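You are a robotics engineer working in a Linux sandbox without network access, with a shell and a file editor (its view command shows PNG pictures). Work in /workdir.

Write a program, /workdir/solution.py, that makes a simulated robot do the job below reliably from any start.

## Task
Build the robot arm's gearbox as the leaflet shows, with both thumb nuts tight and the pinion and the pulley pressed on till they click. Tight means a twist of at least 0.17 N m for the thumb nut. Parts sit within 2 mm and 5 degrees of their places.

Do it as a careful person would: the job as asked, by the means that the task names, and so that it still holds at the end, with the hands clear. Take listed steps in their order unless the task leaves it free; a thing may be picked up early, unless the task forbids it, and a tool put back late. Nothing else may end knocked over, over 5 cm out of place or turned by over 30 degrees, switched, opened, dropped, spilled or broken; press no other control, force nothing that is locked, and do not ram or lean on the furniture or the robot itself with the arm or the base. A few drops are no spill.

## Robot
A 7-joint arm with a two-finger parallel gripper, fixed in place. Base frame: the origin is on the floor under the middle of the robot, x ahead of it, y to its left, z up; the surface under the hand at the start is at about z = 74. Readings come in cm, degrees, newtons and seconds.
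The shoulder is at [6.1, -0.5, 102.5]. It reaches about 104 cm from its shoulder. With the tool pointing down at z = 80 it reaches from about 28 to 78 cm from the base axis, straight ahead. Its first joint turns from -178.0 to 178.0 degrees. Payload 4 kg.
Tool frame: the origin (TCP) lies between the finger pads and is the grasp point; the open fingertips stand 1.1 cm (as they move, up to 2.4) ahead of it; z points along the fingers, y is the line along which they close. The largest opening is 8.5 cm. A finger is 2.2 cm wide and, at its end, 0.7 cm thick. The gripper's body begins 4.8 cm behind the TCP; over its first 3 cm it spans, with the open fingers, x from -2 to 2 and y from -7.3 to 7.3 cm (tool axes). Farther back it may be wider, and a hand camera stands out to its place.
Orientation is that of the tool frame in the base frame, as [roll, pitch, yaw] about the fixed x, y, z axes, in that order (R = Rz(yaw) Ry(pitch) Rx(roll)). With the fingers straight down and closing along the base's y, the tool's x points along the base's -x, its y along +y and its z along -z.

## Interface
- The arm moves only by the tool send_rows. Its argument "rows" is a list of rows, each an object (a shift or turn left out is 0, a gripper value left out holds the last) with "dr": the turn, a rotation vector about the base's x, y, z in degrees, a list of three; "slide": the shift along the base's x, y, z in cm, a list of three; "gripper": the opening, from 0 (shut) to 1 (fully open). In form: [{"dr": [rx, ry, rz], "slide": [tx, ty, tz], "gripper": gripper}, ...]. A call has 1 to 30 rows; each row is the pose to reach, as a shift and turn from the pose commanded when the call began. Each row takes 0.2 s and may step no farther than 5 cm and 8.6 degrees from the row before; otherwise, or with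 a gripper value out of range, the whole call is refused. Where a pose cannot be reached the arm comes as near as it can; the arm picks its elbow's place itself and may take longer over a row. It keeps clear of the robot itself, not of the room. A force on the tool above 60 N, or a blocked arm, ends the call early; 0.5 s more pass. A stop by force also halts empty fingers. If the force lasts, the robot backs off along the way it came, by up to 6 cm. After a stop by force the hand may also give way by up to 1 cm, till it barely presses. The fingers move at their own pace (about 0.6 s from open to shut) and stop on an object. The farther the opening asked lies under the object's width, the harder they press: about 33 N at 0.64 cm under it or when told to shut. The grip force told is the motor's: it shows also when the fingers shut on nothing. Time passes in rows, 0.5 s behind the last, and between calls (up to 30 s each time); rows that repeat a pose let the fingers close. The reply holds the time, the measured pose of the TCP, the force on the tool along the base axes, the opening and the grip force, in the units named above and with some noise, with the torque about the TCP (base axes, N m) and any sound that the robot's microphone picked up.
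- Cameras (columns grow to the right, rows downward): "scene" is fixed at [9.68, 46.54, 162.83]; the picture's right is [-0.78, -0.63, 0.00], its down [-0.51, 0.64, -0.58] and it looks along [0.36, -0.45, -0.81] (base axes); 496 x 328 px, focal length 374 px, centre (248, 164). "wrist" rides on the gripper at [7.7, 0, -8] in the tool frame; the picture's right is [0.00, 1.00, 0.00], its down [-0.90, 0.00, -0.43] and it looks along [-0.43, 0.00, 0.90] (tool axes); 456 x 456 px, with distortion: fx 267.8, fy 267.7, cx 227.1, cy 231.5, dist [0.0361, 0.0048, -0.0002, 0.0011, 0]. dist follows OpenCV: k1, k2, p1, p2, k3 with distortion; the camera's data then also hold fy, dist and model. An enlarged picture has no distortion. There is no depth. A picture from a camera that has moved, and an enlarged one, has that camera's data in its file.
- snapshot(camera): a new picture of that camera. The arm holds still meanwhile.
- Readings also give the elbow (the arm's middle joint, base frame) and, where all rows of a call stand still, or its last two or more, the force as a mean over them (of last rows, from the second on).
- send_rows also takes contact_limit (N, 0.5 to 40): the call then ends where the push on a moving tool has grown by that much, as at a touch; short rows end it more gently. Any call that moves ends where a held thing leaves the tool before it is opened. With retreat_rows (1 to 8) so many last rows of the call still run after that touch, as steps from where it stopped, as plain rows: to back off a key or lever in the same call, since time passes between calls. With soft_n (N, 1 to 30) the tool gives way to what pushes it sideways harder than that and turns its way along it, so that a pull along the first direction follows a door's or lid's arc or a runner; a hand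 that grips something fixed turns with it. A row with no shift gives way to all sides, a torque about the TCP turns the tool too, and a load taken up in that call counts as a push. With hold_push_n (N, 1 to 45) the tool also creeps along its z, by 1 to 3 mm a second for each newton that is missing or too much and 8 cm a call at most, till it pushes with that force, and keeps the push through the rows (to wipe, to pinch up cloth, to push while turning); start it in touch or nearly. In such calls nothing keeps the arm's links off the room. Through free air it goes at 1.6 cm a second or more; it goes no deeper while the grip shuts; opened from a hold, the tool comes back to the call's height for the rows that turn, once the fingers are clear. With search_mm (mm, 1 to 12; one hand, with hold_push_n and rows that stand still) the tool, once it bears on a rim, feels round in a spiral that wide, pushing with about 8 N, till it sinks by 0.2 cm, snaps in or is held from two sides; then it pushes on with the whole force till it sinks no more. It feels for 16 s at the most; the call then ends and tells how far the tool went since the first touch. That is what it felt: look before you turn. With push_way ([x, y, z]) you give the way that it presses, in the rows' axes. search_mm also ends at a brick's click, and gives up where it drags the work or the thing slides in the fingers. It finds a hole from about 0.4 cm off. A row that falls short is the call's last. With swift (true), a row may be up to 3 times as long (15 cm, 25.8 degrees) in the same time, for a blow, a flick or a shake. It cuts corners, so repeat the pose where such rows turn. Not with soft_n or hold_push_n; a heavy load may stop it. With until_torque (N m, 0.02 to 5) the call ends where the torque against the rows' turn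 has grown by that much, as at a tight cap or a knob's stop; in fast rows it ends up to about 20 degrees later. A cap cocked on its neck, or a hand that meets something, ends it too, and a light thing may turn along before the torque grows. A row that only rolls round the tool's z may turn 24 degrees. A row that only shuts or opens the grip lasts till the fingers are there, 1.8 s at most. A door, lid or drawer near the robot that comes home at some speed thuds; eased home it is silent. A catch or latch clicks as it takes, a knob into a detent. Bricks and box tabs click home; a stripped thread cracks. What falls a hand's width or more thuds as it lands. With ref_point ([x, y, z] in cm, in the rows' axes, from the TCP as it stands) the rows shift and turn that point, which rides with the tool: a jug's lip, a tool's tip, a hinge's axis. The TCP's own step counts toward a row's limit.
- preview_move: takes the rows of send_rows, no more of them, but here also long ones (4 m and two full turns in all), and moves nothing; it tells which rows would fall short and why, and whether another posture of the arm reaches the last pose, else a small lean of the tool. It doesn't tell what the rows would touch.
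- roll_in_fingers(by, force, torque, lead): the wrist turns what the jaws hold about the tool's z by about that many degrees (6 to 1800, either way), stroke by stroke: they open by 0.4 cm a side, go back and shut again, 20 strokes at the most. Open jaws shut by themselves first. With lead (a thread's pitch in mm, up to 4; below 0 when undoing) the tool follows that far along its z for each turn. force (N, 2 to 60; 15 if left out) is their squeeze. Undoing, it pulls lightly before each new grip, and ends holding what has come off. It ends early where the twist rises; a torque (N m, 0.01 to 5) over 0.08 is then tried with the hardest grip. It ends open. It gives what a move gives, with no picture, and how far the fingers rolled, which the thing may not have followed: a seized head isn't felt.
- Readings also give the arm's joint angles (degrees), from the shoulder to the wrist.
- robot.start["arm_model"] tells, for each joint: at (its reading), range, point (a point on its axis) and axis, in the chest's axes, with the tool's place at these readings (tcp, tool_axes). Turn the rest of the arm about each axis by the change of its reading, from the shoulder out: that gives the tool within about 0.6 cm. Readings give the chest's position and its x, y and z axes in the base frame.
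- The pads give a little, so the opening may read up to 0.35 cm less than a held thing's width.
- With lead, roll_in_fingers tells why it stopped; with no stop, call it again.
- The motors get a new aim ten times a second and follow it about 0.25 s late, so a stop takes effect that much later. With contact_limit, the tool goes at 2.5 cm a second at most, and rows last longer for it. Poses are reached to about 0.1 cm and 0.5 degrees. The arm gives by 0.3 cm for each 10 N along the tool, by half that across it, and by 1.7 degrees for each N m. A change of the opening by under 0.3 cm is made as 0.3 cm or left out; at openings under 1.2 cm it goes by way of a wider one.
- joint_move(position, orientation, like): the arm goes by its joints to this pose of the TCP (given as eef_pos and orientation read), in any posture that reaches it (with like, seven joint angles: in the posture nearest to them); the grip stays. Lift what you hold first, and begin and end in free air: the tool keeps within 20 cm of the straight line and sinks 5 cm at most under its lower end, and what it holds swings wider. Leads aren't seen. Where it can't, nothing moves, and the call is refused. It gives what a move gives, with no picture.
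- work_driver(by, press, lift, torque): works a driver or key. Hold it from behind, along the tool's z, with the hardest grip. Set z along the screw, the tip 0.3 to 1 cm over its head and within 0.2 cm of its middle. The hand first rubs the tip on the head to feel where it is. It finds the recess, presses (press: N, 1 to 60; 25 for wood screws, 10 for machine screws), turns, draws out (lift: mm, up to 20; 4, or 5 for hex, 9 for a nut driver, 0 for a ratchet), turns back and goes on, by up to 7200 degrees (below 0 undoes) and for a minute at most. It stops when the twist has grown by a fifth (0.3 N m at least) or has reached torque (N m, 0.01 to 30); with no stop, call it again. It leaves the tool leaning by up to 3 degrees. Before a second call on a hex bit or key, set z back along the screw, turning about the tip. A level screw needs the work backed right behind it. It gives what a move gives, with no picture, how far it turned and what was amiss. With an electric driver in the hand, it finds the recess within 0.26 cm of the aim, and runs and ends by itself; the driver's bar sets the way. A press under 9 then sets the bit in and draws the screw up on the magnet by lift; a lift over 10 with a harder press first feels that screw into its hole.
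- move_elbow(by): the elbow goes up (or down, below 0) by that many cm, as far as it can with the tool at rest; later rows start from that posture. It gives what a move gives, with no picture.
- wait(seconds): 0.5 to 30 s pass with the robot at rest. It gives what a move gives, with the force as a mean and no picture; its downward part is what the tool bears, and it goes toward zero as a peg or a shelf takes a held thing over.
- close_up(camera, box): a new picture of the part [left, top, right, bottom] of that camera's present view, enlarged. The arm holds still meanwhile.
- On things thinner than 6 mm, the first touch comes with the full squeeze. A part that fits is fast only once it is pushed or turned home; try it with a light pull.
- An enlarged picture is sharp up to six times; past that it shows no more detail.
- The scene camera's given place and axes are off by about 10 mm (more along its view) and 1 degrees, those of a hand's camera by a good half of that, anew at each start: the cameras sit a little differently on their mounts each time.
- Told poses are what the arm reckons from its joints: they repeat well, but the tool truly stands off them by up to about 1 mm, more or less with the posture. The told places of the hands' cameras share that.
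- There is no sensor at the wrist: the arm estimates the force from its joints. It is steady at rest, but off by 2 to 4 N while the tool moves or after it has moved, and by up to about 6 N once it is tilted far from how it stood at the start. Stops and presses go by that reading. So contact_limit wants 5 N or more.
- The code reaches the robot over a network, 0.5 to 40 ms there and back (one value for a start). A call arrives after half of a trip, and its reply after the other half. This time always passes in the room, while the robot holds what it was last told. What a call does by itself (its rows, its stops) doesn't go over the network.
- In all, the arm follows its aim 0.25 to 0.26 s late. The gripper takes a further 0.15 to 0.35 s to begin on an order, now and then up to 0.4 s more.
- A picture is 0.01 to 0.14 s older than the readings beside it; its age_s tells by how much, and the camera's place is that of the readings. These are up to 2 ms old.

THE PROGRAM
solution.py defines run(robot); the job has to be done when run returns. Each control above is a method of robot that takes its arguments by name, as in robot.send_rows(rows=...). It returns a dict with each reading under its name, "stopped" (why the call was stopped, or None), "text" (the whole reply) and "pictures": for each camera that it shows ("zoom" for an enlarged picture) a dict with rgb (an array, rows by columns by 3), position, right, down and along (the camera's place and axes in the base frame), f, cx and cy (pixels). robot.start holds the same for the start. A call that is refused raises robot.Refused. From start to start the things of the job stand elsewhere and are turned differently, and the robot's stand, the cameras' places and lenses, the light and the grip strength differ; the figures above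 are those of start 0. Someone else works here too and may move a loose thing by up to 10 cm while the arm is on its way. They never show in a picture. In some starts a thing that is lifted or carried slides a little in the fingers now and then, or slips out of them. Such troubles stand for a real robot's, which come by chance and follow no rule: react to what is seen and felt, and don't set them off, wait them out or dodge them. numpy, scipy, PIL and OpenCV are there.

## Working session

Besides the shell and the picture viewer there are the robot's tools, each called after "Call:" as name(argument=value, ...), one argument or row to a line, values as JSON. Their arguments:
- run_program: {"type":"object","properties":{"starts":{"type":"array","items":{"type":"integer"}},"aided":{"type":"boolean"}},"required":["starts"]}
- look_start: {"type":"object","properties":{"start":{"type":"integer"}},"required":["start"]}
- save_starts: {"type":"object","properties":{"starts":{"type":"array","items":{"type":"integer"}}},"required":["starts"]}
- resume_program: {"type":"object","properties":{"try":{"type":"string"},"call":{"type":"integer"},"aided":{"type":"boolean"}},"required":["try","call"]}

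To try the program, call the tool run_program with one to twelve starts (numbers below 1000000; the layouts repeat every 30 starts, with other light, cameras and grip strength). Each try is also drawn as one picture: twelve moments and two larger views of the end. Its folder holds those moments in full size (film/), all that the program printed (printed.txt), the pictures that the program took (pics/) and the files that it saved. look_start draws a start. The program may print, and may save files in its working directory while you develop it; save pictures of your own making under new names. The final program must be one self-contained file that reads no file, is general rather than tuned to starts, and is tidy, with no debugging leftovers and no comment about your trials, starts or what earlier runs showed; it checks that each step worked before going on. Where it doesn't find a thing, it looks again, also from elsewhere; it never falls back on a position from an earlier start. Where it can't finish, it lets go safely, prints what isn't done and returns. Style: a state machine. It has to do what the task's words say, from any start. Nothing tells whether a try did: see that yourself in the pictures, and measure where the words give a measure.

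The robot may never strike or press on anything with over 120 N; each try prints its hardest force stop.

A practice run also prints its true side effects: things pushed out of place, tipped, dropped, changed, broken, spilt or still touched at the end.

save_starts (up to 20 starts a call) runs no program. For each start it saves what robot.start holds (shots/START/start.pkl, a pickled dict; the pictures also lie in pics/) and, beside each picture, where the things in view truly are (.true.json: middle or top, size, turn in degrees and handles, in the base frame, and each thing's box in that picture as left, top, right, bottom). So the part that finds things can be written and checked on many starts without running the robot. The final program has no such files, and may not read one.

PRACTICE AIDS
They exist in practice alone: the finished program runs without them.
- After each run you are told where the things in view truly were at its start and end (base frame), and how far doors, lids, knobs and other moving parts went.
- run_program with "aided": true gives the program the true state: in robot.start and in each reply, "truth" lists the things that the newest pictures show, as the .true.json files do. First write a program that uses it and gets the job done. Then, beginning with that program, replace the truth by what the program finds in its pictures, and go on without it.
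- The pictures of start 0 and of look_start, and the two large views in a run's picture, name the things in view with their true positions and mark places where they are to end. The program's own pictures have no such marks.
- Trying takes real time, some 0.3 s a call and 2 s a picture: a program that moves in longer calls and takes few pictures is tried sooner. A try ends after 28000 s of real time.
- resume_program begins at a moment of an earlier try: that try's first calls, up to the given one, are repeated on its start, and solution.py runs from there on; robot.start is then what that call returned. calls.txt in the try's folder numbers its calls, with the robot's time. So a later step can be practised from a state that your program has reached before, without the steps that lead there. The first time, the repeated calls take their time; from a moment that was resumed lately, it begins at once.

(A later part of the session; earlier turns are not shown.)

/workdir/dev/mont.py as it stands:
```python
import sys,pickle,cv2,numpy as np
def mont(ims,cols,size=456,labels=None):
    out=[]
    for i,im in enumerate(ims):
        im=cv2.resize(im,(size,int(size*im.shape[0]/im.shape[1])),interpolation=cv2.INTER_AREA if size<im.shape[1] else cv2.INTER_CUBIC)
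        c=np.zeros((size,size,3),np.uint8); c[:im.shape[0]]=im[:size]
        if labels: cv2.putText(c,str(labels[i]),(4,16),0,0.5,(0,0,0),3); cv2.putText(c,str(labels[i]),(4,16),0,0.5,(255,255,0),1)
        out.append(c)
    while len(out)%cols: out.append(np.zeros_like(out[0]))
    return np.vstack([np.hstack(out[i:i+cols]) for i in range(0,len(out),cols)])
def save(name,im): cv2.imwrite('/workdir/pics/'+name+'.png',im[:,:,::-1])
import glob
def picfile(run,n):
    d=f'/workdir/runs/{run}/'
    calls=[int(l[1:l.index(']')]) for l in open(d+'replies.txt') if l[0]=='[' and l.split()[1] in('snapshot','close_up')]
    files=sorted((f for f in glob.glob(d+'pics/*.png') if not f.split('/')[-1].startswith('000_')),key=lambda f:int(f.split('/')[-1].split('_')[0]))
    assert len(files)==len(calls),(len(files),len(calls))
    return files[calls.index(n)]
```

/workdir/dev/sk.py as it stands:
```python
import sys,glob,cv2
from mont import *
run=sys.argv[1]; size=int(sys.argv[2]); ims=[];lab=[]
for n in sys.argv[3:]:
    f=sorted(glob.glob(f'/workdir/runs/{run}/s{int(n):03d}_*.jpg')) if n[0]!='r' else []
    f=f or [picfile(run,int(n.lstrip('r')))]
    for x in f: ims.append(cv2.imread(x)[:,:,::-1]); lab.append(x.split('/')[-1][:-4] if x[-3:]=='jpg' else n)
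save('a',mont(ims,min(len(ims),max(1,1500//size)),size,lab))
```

```bash
cd /workdir/runs; for d in 014*; do echo "## $d"; grep -E 'TROUBLE|SLID|STOCK|Error|line [0-9]+' $d/log.txt | cut -c1-620 | head -12; tail -1 $d/log.txt | cut -c1-200; done
```

```text
## 014_start15
[68] STOCK [('leaflet', [76.1, 4.5]), ('frame', [45.3, 8.4]), ('bridge', [69.8, 14.7]), ('rack', [63.1, -7.8]), ('axle', [63.9, -3.4]), ('axle', [63.1, -7.8]), ('axle', [62.3, -12.1]), ('pillar', [69.1, -6.0]), ('thumb nut', [62.3, -23.0]), ('short spacer', [54.9, -11.1]), ('bearing', [59.9, 4.9]), ('pillar', [47.1, -19.9]), ('long spacer', [41.9, -11.9]), ('short spacer', [50.3, 19.8]), ('pulley', [56.3, 32.5]), ('double gear', [47.7, 33.9]), ('unknown', [58.1, 73.1]), ('pinion', [71.7, 43.5]), ('output gear', [66.5, 37.0]), ('double gear', [87.2, 36.1]), ('unknown', [56.9, 61.7]), ('thumb nut', [72.3, -15.0]), 
[70] TROUBLE the pinion is not where it was None T [([75.0, 39.2, 74.7], 0)]
[135] TROUBLE the axle stands proud None T [([47.3, 8.9, 81.9], 0, [-2.2, -0.1, 7.9]), ([63.1, -7.8, 77.3], 0), ([62.3, -12.1, 77.3], 0)]
[144] SLID T [([48.1, 9.1, 90.1], 1, [-3.0, -0.0, 16.1]), ([63.1, -7.8, 77.3], 0), ([62.3, -12.1, 77.3], 0)]
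[245] TROUBLE the hand did not get to its place None T [([47.3, 8.9, 81.4], 0, [-2.2, -0.0, 7.4]), ([87.2, 36.3, 75.1], 0)]
[245] TROUBLE the hand did not get to its place None T [([47.3, 8.9, 81.4], 0, [-2.2, -0.0, 7.4]), ([87.2, 36.3, 75.1], 0)]
[245] TROUBLE the hand did not get to its place None T [([47.3, 8.9, 81.4], 0, [-2.2, -0.0, 7.4]), ([87.2, 36.3, 75.1], 0)]
[245] TROUBLE the hand did not get to its place None T [([47.3, 8.9, 81.4], 0, [-2.2, -0.0, 7.4]), ([87.2, 36.3, 75.1], 0)]
[245] TROUBLE the hand did not get to its place None T [([47.3, 8.9, 81.4], 0, [-2.2, -0.0, 7.4]), ([87.2, 36.3, 75.1], 0)]
[245] TROUBLE the hand did not get to its place None T [([47.3, 8.9, 81.4], 0, [-2.2, -0.0, 7.4]), ([87.2, 36.3, 75.1], 0)]
[245] TROUBLE the hand did not get to its place None T [([47.3, 8.9, 81.4], 0, [-2.2, -0.0, 7.4]), ([87.2, 36.3, 75.1], 0)]
[245] TROUBLE the hand did not get to its place None T [([47.3, 8.9, 81.4], 0, [-2.2, -0.0, 7.4]), ([87.2, 36.3, 75.1], 0)]
[245] -- withdraw gear on axle 2
## 014_start2
[65] STOCK [('leaflet', [77.3, 20.2]), ('frame', [43.4, 35.0]), ('bridge', [65.4, 36.0]), ('rack', [49.4, 11.3]), ('axle', [50.2, 7.0]), ('axle', [49.4, 11.3]), ('axle', [48.5, 15.6]), ('thumb nut', [63.3, 4.9]), ('thumb nut', [58.8, 5.9]), ('pillar', [63.4, 20.8]), ('pillar', [59.7, 27.7]), ('output gear', [45.9, 24.1]), ('short spacer', [37.0, 25.0]), ('long spacer', [30.7, 11.4]), ('bearing', [41.2, 49.7]), ('unknown', [51.8, 76.9]), ('pinion', [55.8, 63.4]), ('double gear', [73.1, 38.5]), ('double gear', [51.9, 54.4]), ('pulley', [59.0, 36.8]), ('short spacer', [72.4, 10.4]), ('unknown', [75.0, -33.1])]
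[124] TROUBLE the axle stands proud None T [([45.6, 34.7, 81.9], 0, [-2.2, -0.0, 7.9]), ([49.3, 11.1, 77.3], 0), ([50.2, 6.8, 77.3], 0)]
[126] TROUBLE the axle is not where it was None T [([45.6, 34.7, 81.9], 0, [-2.2, -0.0, 7.9]), ([49.3, 11.1, 77.3], 0), ([50.2, 6.8, 77.3], 0)]
[130] TROUBLE the axle is not where it was None T [([45.6, 34.7, 81.9], 0, [-2.2, -0.0, 7.9]), ([49.3, 11.1, 77.3], 0), ([50.2, 6.8, 77.3], 0)]
[135] TROUBLE the axle is not where it was None T [([45.6, 34.7, 81.9], 0, [-2.2, -0.0, 7.9]), ([49.3, 11.1, 77.3], 0), ([50.2, 6.8, 77.3], 0)]
[140] TROUBLE the axle is not where it was None T [([45.6, 34.7, 81.9], 0, [-2.2, -0.0, 7.9]), ([49.3, 11.1, 77.3], 0), ([50.2, 6.8, 77.3], 0)]
[145] TROUBLE the axle is not where it was None T [([45.6, 34.7, 81.9], 0, [-2.2, -0.0, 7.9]), ([49.3, 11.1, 77.3], 0), ([50.2, 6.8, 77.3], 0)]
[150] TROUBLE the axle is not where it was None T [([45.6, 34.7, 81.9], 0, [-2.2, -0.0, 7.9]), ([49.3, 11.1, 77.3], 0), ([50.2, 6.8, 77.3], 0)]
[155] TROUBLE the axle is not where it was None T [([45.6, 34.7, 81.9], 0, [-2.2, -0.0, 7.9]), ([49.3, 11.1, 77.3], 0), ([50.2, 6.8, 77.3], 0)]
[160] TROUBLE the axle is not where it was None T [([45.6, 34.7, 81.9], 0, [-2.2, -0.0, 7.9]), ([49.3, 11.1, 77.3], 0), ([50.2, 6.8, 77.3], 0)]
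[165] TROUBLE the axle is not where it was None T [([45.6, 34.7, 81.9], 0, [-2.2, -0.0, 7.9]), ([49.3, 11.1, 77.3], 0), ([50.2, 6.8, 77.3], 0)]
[169] TROUBLE the axle is not where it was None T [([45.6, 34.7, 81.9], 0, [-2.2, -0.0, 7.9]), ([49.3, 11.1, 77.3], 0), ([50.2, 6.8, 77.3], 0)]
[169] -- withdraw axle 1
## 014_start4
[71] STOCK [('leaflet', [85.2, -3.5]), ('frame', [56.8, 3.8]), ('bridge', [72.6, 6.6]), ('rack', [61.8, -8.6]), ('axle', [61.8, -13.0]), ('axle', [61.8, -8.6]), ('axle', [61.8, -4.2]), ('pillar', [49.3, -15.5]), ('pillar', [51.1, -6.7]), ('thumb nut', [46.7, -4.4]), ('pulley', [64.5, 26.5]), ('bearing', [60.6, 14.2]), ('double gear', [53.8, 31.3]), ('double gear', [48.6, 20.6]), ('short spacer', [66.2, 15.6]), ('unknown', [62.9, 68.7]), ('output gear', [59.5, 40.7]), ('unknown', [65.8, 65.2]), ('pinion', [84.8, 28.6]), ('unknown', [61.9, 56.8]), ('thumb nut', [75.3, -9.2]), ('short spacer', [71.6, -24.8]), ('unkn
[321] SLID T [([45.9, 24.9, 75.6], 0)]
[334] TROUBLE the hand did not get to its place None T [([45.9, 25.0, 77.6], 0)]
[335] TROUBLE the hand did not get to its place None T [([45.9, 24.9, 88.5], 0)]
[335] TROUBLE the hand did not get to its place None T [([45.9, 24.9, 88.5], 0)]
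[335] TROUBLE the hand did not get to its place None T [([45.9, 24.9, 88.5], 0)]
[335] TROUBLE the hand did not get to its place None T [([45.9, 24.9, 88.5], 0)]
[335] TROUBLE the hand did not get to its place None T [([45.9, 24.9, 88.5], 0)]
[335] TROUBLE the hand did not get to its place None T [([45.9, 24.9, 88.5], 0)]
[335] TROUBLE the hand did not get to its place None T [([45.9, 24.9, 88.5], 0)]
[335] TROUBLE the hand did not get to its place None T [([45.9, 24.9, 88.5], 0)]
[335] TROUBLE the hand did not get to its place None T [([45.9, 24.9, 88.5], 0)]
[342] -- withdraw bridge
```

```bash
cd /workdir/runs; sed -n '/-- fetch axle 1/,/TROUBLE/p' 014_start2/log.txt | head -18 | cut -c1-200; echo; grep -h -E '^\[[0-9]+\] (load|check) ' 014_start4/log.txt 014_start15/log.txt | sed 's/ T .*//' | cut -c1-130; grep -h -A1 -E '^\[334\]' 014_start4/replies.txt | cut -c1-500; cd /workdir/dev; python sk.py 014_start2 370 124 126; cp ../pics/a.png ../pics/b.png; python sk.py 014_start15 370 135 144; python -c "
import cv2,numpy as np
cv2.imwrite('/workdir/pics/a.png',np.hstack([cv2.imread('/workdir/pics/b.png'),cv2.imread('/workdir/pics/a.png')]))"
```

```text
[106] -- fetch axle 1
[108] look [-0.04 -0.18  0.01] 0.67 1.09 lean 0
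[108] -- pick axle 1
[112] grip 0.79 [-0.05  0.03  5.22] 0.59
[113] -- aim axle 1
[115] load [-0.05  0.03  5.22] 0.59 firm [-0.03  0.    5.22] -0.23 0.60 loose [-0.86  0.04  6.94] -10.68 0.41
[116] box [-0.02  0.01 -0.  ] 0.05 0.68
[116] peg [ 0. -0. -0.] 0.78
[116] -- insert axle 1
[120] insert [-0.04 -0.01 -0.07] [-3.   0.7  4.1] False
[122] -- check axle 1
[124] box [-0.  0. -0.] 0.01 0.59
[124] check 1.17 1.44 0.64 0.86 T [([45.6, 34.7, 81.9], 0, [-2.2, -0.0, 7.9]), ([49.3, 11.1, 77.3], 0), ([50.2, 6.8, 77.3], 0)]
[124] TROUBLE the axle stands proud None T [([45.6, 34.7, 81.9], 0, [-2.2, -0.0, 7.9]), ([49.3, 11.1, 77.3], 0), ([50.2, 6.8, 77.3], 0)]
[124] -- fetch axle 1
[126] look [-0.71  0.85  0.02] 0.29 0.26 lean 0
[126] TROUBLE the axle is not where it was None T [([45.6, 34.7, 81.9], 0, [-2.2, -0.0, 7.9]), ([49.3, 11.1, 77.3], 0), ([50.2, 6.8, 77.3], 0)]
[128] -- fetch axle 1

[80] load [-0.77  0.05  2.87] 0.47 firm [-0.77  0.05  2.87] 28.07 0.45 loose [-1.1   0.05  2.8 ] 40.11 0.49
[82] load [-0.77  0.05  2.87] 0.45 firm [-0.77  0.05  2.87] 28.14 0.43 loose [-1.11  0.05  2.82] 40.11 0.49
[94] load [0.08 0.03 2.67] 0.46 firm [0.08 0.03 2.67] -0.01 0.44 loose [0.08 0.03 2.68] -0.33 0.44
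[109] check 0.03 1.36 0.40 0.88
[118] load [0.07 0.06 5.13] 0.59 firm [0.07 0.05 5.13] -0.09 0.59 loose [-0.52  0.06  5.86] -2.91 0.47
[127] check -0.02 0.16 0.66 1.07
[136] load [0.1  0.07 5.16] 0.60 firm [0.12 0.04 5.15] -0.10 0.58 loose [-0.69  0.09  5.7 ] 1.78 0.49
[146] check -0.07 0.24 0.72 1.15
[155] load [0.11 0.07 5.17] 0.69 firm [0.12 0.03 5.17] 0.02 0.61 loose [-0.82  0.08  5.77] 2.63 0.52
[164] check -0.06 0.45 0.79 1.15
[173] load [0.1  0.03 3.62] 0.42 firm [0.1  0.03 3.62] 0.03 0.40 loose [0.1  0.03 3.63] -0.02 0.40
[183] check 0.04 0.20 0.41 1.01
[192] load [0.07 0.03 2.68] 0.69 firm [0.08 0.03 2.67] 0.09 0.70 loose [0.12 0.03 2.63] -0.00 0.72
[201] check -0.02 0.36 0.81 1.04
[210] load [-0.25  0.03  3.35] 0.73 firm [-0.28  0.04  3.33] 7.98 0.63 loose [-0.2   0.03  3.21] 8.26 0.70
[220] check -0.02 0.24 0.82 1.12
[229] load [0.1  0.03 3.61] 0.40 firm [0.11 0.03 3.6 ] -0.00 0.39 loose [0.13 0.03 3.58] -0.11 0.40
[238] check -0.10 0.38 0.39 0.98
[247] load [0.09 0.03 2.67] 0.63 firm [0.1  0.03 2.66] 0.32 0.69 loose [0.15 0.03 2.6 ] 0.43 0.73
[256] check -0.08 0.11 0.78 0.89
[265] load [0.12 0.05 3.66] 0.42 firm [0.15 0.05 3.65] -0.79 0.42 loose [0.17 0.06 3.64] -1.01 0.42
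[274] check 0.05 0.26 0.41 1.02
[283] load [0.07 0.03 4.13] 0.64 firm [0.08 0.02 4.11] 0.14 0.68 loose [0.1  0.02 4.07] 0.38 0.70
[293] check -0.07 0.25 0.78 0.97
[302] load [0.1  0.04 4.09] 0.70 firm [0.11 0.03 4.08] 0.14 0.70 loose [0.12 0.03 4.05] 0.29 0.72
[312] check -0.09 0.14 0.74 0.92
[321] load [-0.84  0.02  2.56] 0.79 firm [-0.88  0.03  2.61] 33.66 0.46 loose [-1.02  0.02  2.8 ] 34.13 0.77
[323] load [-1.02  0.02  2.8 ] 0.77 firm [-1.02  0.02  2.8 ] 34.13 0.76 loose [-1.02  0.02  2.8 ] 34.13 0.76
[337] load [0.03 0.02 2.29] 0.80 firm [0.03 0.02 2.28] -0.03 0.80 loose [0.03 0.02 2.28] -0.03 0.80
[339] load [0.03 0.02 2.28] 0.80 firm [0.03 0.02 2.28] -0.03 0.81 loose [0.03 0.02 2.28] -0.03 0.81
[86] load [-0.58  0.01  2.93] 0.39 firm [-0.59  0.01  2.93] 15.94 0.39 loose [-1.6   0.02  3.35] 38.18 0.38
[88] load [-0.59  0.01  2.93] 0.39 firm [-0.59  0.01  2.93] 15.96 0.39 loose [-1.69  0.02  3.45] 38.01 0.40
[100] load [-0.07  0.01  2.7 ] 0.47 firm [-0.07  0.01  2.7 ] 0.00 0.43 loose [-0.14  0.01  2.8 ] -0.61 0.44
[117] check 0.03 0.76 0.39 0.87
[126] load [-0.04  0.01  5.2 ] 0.60 firm [-0.06  0.01  5.2 ] 0.49 0.64 loose [-0.05  0.01  5.15] 0.87 0.66
[135] check 0.79 1.81 0.49 0.75
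[144] load [-0.18  0.1   5.23] 0.43 firm [-0.27  0.1   5.23] -1.49 0.30 loose [0.52 0.02 6.05] 0.12 0.64
[153] check -0.04 0.13 0.54 0.84
[162] load [0.01 0.01 5.23] 0.65 firm [-0.02  0.    5.22] 0.20 0.71 loose [ 0.07 -0.    5.06] 1.11 0.73
[171] check -0.01 0.24 0.59 0.89
[180] load [-0.04  0.01  5.19] 0.62 firm [-0.05  0.01  5.18] 0.05 0.68 loose [0.04 0.01 5.02] 0.89 0.68
[189] check -0.06 0.34 0.62 0.92
[198] load [ 0.   -0.    3.67] 0.36 firm [-0.01 -0.    3.69] -0.04 0.36 loose [-0.06 -0.    3.75] 0.04 0.38
[208] check -0.05 0.35 0.39 0.97
[217] load [-0.07  0.01  2.78] 0.74 firm [-0.07  0.01  2.78] -0.06 0.74 loose [-0.06  0.01  2.76] 0.12 0.74
[226] check 0.05 0.16 0.72 0.92
[235] load [-0.01  0.02  3.36] 0.76 firm [-0.02  0.02  3.37] 0.10 0.75 loose [-0.04  0.02  3.38] 0.08 0.75
[245] check -0.02 0.26 0.72 0.98
[334] send_rows {'rows': (3, {'slide': [0.0, 0.0, 3.0], 'dr': [0.0, 0.0, 0.0]})}
    clock: 472.7 | eef_pos: [45.91, 25.01, 79.38] | orientation: [-179.9, 0.0, 114.0] | force: [-1.0, -1.0, -2.1] | moment: [0.15, -0.19, 0.05] | width: 4.79 | finger_force: 37.7 | joint angles: [2.1, 52.2, -50.3, 99.0, 49.0, 53.5, 41.1] | joints allow a turn about the tool's z of: [310.0, -150.0]
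```

```bash
cd /workdir/dev; ls -la; wc -l p*.py; cat build.sh; cat p0_base.py p1_arm.py
```

```text
total 26412
drwxr-xr-x 2 agent agent     4096 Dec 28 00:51 .
drwxr-xr-x 8 agent agent     4096 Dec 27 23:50 ..
-rw-r--r-- 1 agent agent 26852354 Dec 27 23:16 V0.pkl
-rwxr-xr-x 1 agent agent      283 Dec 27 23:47 build.sh
-rw-r--r-- 1 agent agent      722 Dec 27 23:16 c1.py
-rw-r--r-- 1 agent agent     2019 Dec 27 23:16 c2.py
-rw-r--r-- 1 agent agent      992 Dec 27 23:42 cal.pkl
-rw-r--r-- 1 agent agent     2580 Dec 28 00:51 dbg.py
-rw-r--r-- 1 agent agent     1407 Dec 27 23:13 e1.py
-rw-r--r-- 1 agent agent     2021 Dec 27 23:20 e2.py
-rw-r--r-- 1 agent agent     1848 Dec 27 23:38 e3.py
-rw-r--r-- 1 agent agent     5561 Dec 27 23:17 g1.py
-rw-r--r-- 1 agent agent     3164 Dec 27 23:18 g2.py
-rw-r--r-- 1 agent agent    11471 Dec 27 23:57 m1.py
-rw-r--r-- 1 agent agent     1115 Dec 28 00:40 mont.py
-rw-r--r-- 1 agent agent     1645 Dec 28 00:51 p0_base.py
-rw-r--r-- 1 agent agent     7721 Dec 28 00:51 p1_arm.py
-rw-r--r-- 1 agent agent    13963 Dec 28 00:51 p2_shapes.py
-rw-r--r-- 1 agent agent    14294 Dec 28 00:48 p3_vision.py
-rw-r--r-- 1 agent agent     3018 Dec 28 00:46 p4_eyes.py
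-rw-r--r-- 1 agent agent     6089 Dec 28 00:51 p5_room.py
-rw-r--r-- 1 agent agent     6982 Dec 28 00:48 p6_survey.py
-rw-r--r-- 1 agent agent    23486 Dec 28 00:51 p7_job.py
-rw-r--r-- 1 agent agent      422 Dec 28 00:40 sk.py
-rw-r--r-- 1 agent agent     1260 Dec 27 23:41 t1.py
-rw-r--r-- 1 agent agent      322 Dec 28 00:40 t2.py
-rw-r--r-- 1 agent agent      808 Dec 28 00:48 t3.py
-rw-r--r-- 1 agent agent      879 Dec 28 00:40 tl.py
-rw-r--r-- 1 agent agent      893 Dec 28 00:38 x1.py
-rw-r--r-- 1 agent agent      699 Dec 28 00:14 x2.py
-rw-r--r-- 1 agent agent     2390 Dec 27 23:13 xlib.py
   65 p0_base.py
  163 p1_arm.py
  309 p2_shapes.py
  287 p3_vision.py
   63 p4_eyes.py
  114 p5_room.py
  126 p6_survey.py
  451 p7_job.py
 1578 total
#!/bin/bash
# build.sh [extra.py] : debug build;  build.sh final : tidy build
cd /workdir/dev
if [ "$1" = final ]; then cat p[0-9]_*.py | grep -v '# DBG' > ../solution.py
else cat p[0-9]_*.py dbg.py $@ > ../solution.py; fi
python -m py_compile ../solution.py && wc -l ../solution.py
"""Builds the gearbox of the leaflet with the wrist camera and a parallel gripper.

Lengths are in cm, angles in degrees and forces in newtons, in the robot's base frame.
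"""
import copy
import itertools
import math
import re
from dataclasses import dataclass, field
from functools import cached_property

import cv2
import numpy as np
from scipy.optimize import least_squares
from scipy.spatial.transform import Rotation

TABLE = 74.0
UP = np.array([0.0, 0.0, 1.0])


class Trouble(Exception):
    """A step cannot be done."""


# ---------------------------------------------------------------- geometry

def turn(vector):
    """The rotation matrix of a rotation vector."""
    return cv2.Rodrigues(np.radians(np.asarray(vector, float)))[0]


def turn_vector(matrix):
    return Rotation.from_matrix(matrix).as_rotvec(degrees=True)


def wrap(angle, period=360.0):
    return (angle + period / 2) % period - period / 2


def heading(angle):
    return np.array([math.cos(math.radians(angle)), math.sin(math.radians(angle)), 0.0])


def bearing_of(vector):
    return math.degrees(math.atan2(vector[1], vector[0]))


def at_height(point, z):
    return np.array([point[0], point[1], z], float)


def apart(a, b):
    """The distance of two points as seen from above."""
    return math.hypot(a[0] - b[0], a[1] - b[1])


def unit(vector):
    return vector / np.linalg.norm(vector, axis=-1, keepdims=True)


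def hand_axes(yaw, lean=0.0):
    """Tool axes with the camera toward yaw and the fingers leaning that way, closing level."""
    along = heading(yaw)
    return np.column_stack([along, np.cross(-UP, along), -UP]) @ turn([0, lean, 0])


# ---------------------------------------------------------------- the arm

SHOULDER = np.array([6.1, 0.0, 102.5])
UPPER_ARM, FOREARM, HAND_LENGTH = 42.08, 31.43, 30.95
FULL_OPENING = 8.5


def azimuth(point):
    return bearing_of(np.asarray(point) - SHOULDER)


def tip_reach(opening):
    """How far the fingertips stand ahead of the TCP."""
    return float(np.interp(opening, [0, 1.7, 2.6, 3.8, 5.1, 6.8, 8.5],
                           [2.38, 2.42, 2.39, 2.29, 2.08, 1.66, 1.09]))


def posture(position, axes):
    """Joint angles with the elbow up for this pose, or None if it is not well within reach."""
    span = position - HAND_LENGTH * axes[:, 2] - SHOULDER
    length = np.linalg.norm(span)
    if not 26.0 < length < 72.3 or math.hypot(span[0], span[1]) < 16.0:
        return None
    swing = bearing_of(span)
    rise = math.asin(span[2] / length) + math.acos(
        (UPPER_ARM ** 2 + length ** 2 - FOREARM ** 2) / (2 * UPPER_ARM * length))
    upper = math.cos(rise) * heading(swing) + math.sin(rise) * UP
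    fore = unit(span - UPPER_ARM * upper)
    side = heading(swing + 90)
    wrist = np.column_stack([np.cross(side, fore), side, fore]).T @ axes
    joints = np.array([swing, 90 - math.degrees(rise), 0.0, math.degrees(math.acos(upper @ fore)),
                       -bearing_of(wrist[:, 2]), math.degrees(math.acos(np.clip(wrist[2, 2], -1, 1))),
                       wrap(180 - math.degrees(math.atan2(wrist[2, 1], -wrist[2, 0])))])
    if abs(joints[4]) > 80 or not 8 < joints[5] < 113 or abs(joints[6]) > 158:
        return None
    return joints


def within_reach(point, yaw, lean, limit=99.0):
    """The station at this point, drawn toward the robot as far as its reach or the limit asks."""
    for out in np.arange(min(apart(point, SHOULDER), limit), 20.0, -0.5):
        place = at_height(SHOULDER + out * heading(azimuth(point)), point[2])
        if posture(place, hand_axes(yaw, lean)) is not None:
            return place, yaw, lean
    return np.asarray(point, float), yaw, lean


def arc(start, end, step=4.5):
    """The poses between two stations (position, yaw, lean), on a way round the robot's base."""
    first, last = (np.array([azimuth(point), apart(point, SHOULDER), point[2], yaw, lean])
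                   for point, yaw, lean in (start, end))
    last[3] = last[0] + wrap(last[3] - last[0])
    change = last - first
    length = np.linalg.norm([math.radians(change[0]) * max(first[1], last[1]), change[1], change[2]])
    count = max(1, math.ceil(max(length, 0.6 * math.hypot(change[3], change[4])) / step))
    stations = first + change * np.linspace(0, 1, count + 1)[1:, None]
    return [(at_height(SHOULDER + out * heading(around), z), hand_axes(yaw, lean))
            for around, out, z, yaw, lean in stations]


class Arm:
    """Moves the hand to absolute poses and keeps the latest readings."""

    def __init__(self, robot):
        self.robot = robot
        self.clicks = 0
        self.read(robot.start)
        self.aim, self.aim_axes = self.position.copy(), self.axes.copy()

    def read(self, reply):
        self.reply = reply
        self.position = np.array(reply["eef_pos"], float)
        self.axes = Rotation.from_euler("xyz", reply["orientation"], degrees=True).as_matrix()
        self.force = np.array(reply["force"], float)
        self.width = reply["width"]
        self.joints = np.array(reply["joint angles"], float)
        self.stopped = reply["stopped"]
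        self.clicks += bool(re.search(r"heard:.*(snap|click)", reply["text"]))

    @property
    def yaw(self):
        """The way the camera side points, counted so that the wrist never passes its stop."""
        middle = self.joints[0] + self.joints[6]
        return middle + wrap(bearing_of(self.axes[:, 1]) + 90 - middle)

    @property
    def lean(self):
        return math.degrees(math.atan2(self.axes[2, 0], -self.axes[2, 2]))

    def trust_readings(self, share=1.0):
        """Draws the pose believed to be commanded toward the measured one."""
        self.aim = self.aim + share * (self.position - self.aim)
        self.aim_axes = turn(share * turn_vector(self.axes @ self.aim_axes.T)) @ self.aim_axes

    def follow(self, poses, opening=None, **options):
        """Runs through poses, one a row; says whether all were run."""
        while poses:
            batch, poses = poses[:30], poses[30:]
            rows = []
            for position, axes in batch:
                rows.append({"slide": (position - self.aim).tolist(),
                             "dr": turn_vector(axes @ self.aim_axes.T).tolist()})
                if opening is not None:
                    rows[-1]["gripper"] = min(max(opening / FULL_OPENING, 0.0), 1.0)
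            self.read(self.robot.send_rows(rows=rows, **options))
            if self.stopped:
                line = batch[-1][0] - self.aim
                gone = (self.position - self.aim) @ line / max(line @ line, 1e-9)
                self.aim = self.aim + gone * line
                if np.linalg.norm(self.aim - self.position) > 0.3:
                    self.aim = self.position.copy()
                if np.linalg.norm(turn_vector(batch[-1][1] @ self.aim_axes.T)) > 1.0:
                    self.aim_axes = self.axes.copy()
                return False
            self.aim, self.aim_axes = batch[-1]
        return True

    def line(self, position, axes=None, step=4.5, opening=None, **options):
        """A straight move with the shortest turn."""
        axes = self.aim_axes if axes is None else axes
        shift, twist = np.asarray(position, float) - self.aim, turn_vector(axes @ self.aim_axes.T)
        count = max(1, math.ceil(np.linalg.norm(shift) / step), math.ceil(np.linalg.norm(twist) / 8))
        return self.follow([(self.aim + shift * k / count, turn(twist * k / count) @ self.aim_axes)
                            for k in range(1, count + 1)], opening, **options)

    def swing(self, stations, opening=None):
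        """A move through free air, by way of stations (position, yaw, lean)."""
        poses, start = [], (self.aim, self.yaw, self.lean)
        for end in stations:
            if np.linalg.norm(end[0] - start[0]) + abs(wrap(end[1] - start[1])) + abs(end[2] - start[2]) > 0.5:
                poses += arc(start, end)
                poses.append(poses[-1])
                start = (end[0], azimuth(end[0]) + wrap(end[1] - azimuth(end[0])), end[2])
        poses[-1:] = [(end[0], hand_axes(*end[1:]))]
        parts = math.ceil(len(poses) / 24)
        done = all(self.follow(poses[len(poses) * k // parts:len(poses) * (k + 1) // parts], opening)
                   for k in range(parts))
        self.trust_readings(0.3 if np.linalg.norm(self.position - self.aim) < 0.3 else 0.0)
        return done

    def unfold(self, position, yaw, lean):
        """Takes up the elbow-up posture that all later moves keep."""
        axes = hand_axes(yaw, lean)
        self.read(self.robot.joint_move(
            position=np.asarray(position, float).tolist(), like=posture(position, axes).tolist(),
            orientation=Rotation.from_matrix(axes).as_euler("xyz", degrees=True).tolist()))
        self.trust_readings()

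    def push(self, force, rows=10, **options):
        """Bears down with a force."""
        self.read(self.robot.send_rows(rows=[{}] * rows, hold_push_n=force, **options))
        self.trust_readings()

    def rise(self, height, step=1.0):
        done = self.line(self.aim + height * UP, step=step)
        if np.linalg.norm(self.position - self.aim) > 0.2:
            self.trust_readings()
        return done

    def grip(self, opening):
        self.read(self.robot.send_rows(rows=[{"gripper": min(max(opening / FULL_OPENING, 0.0), 1.0)}]))
```

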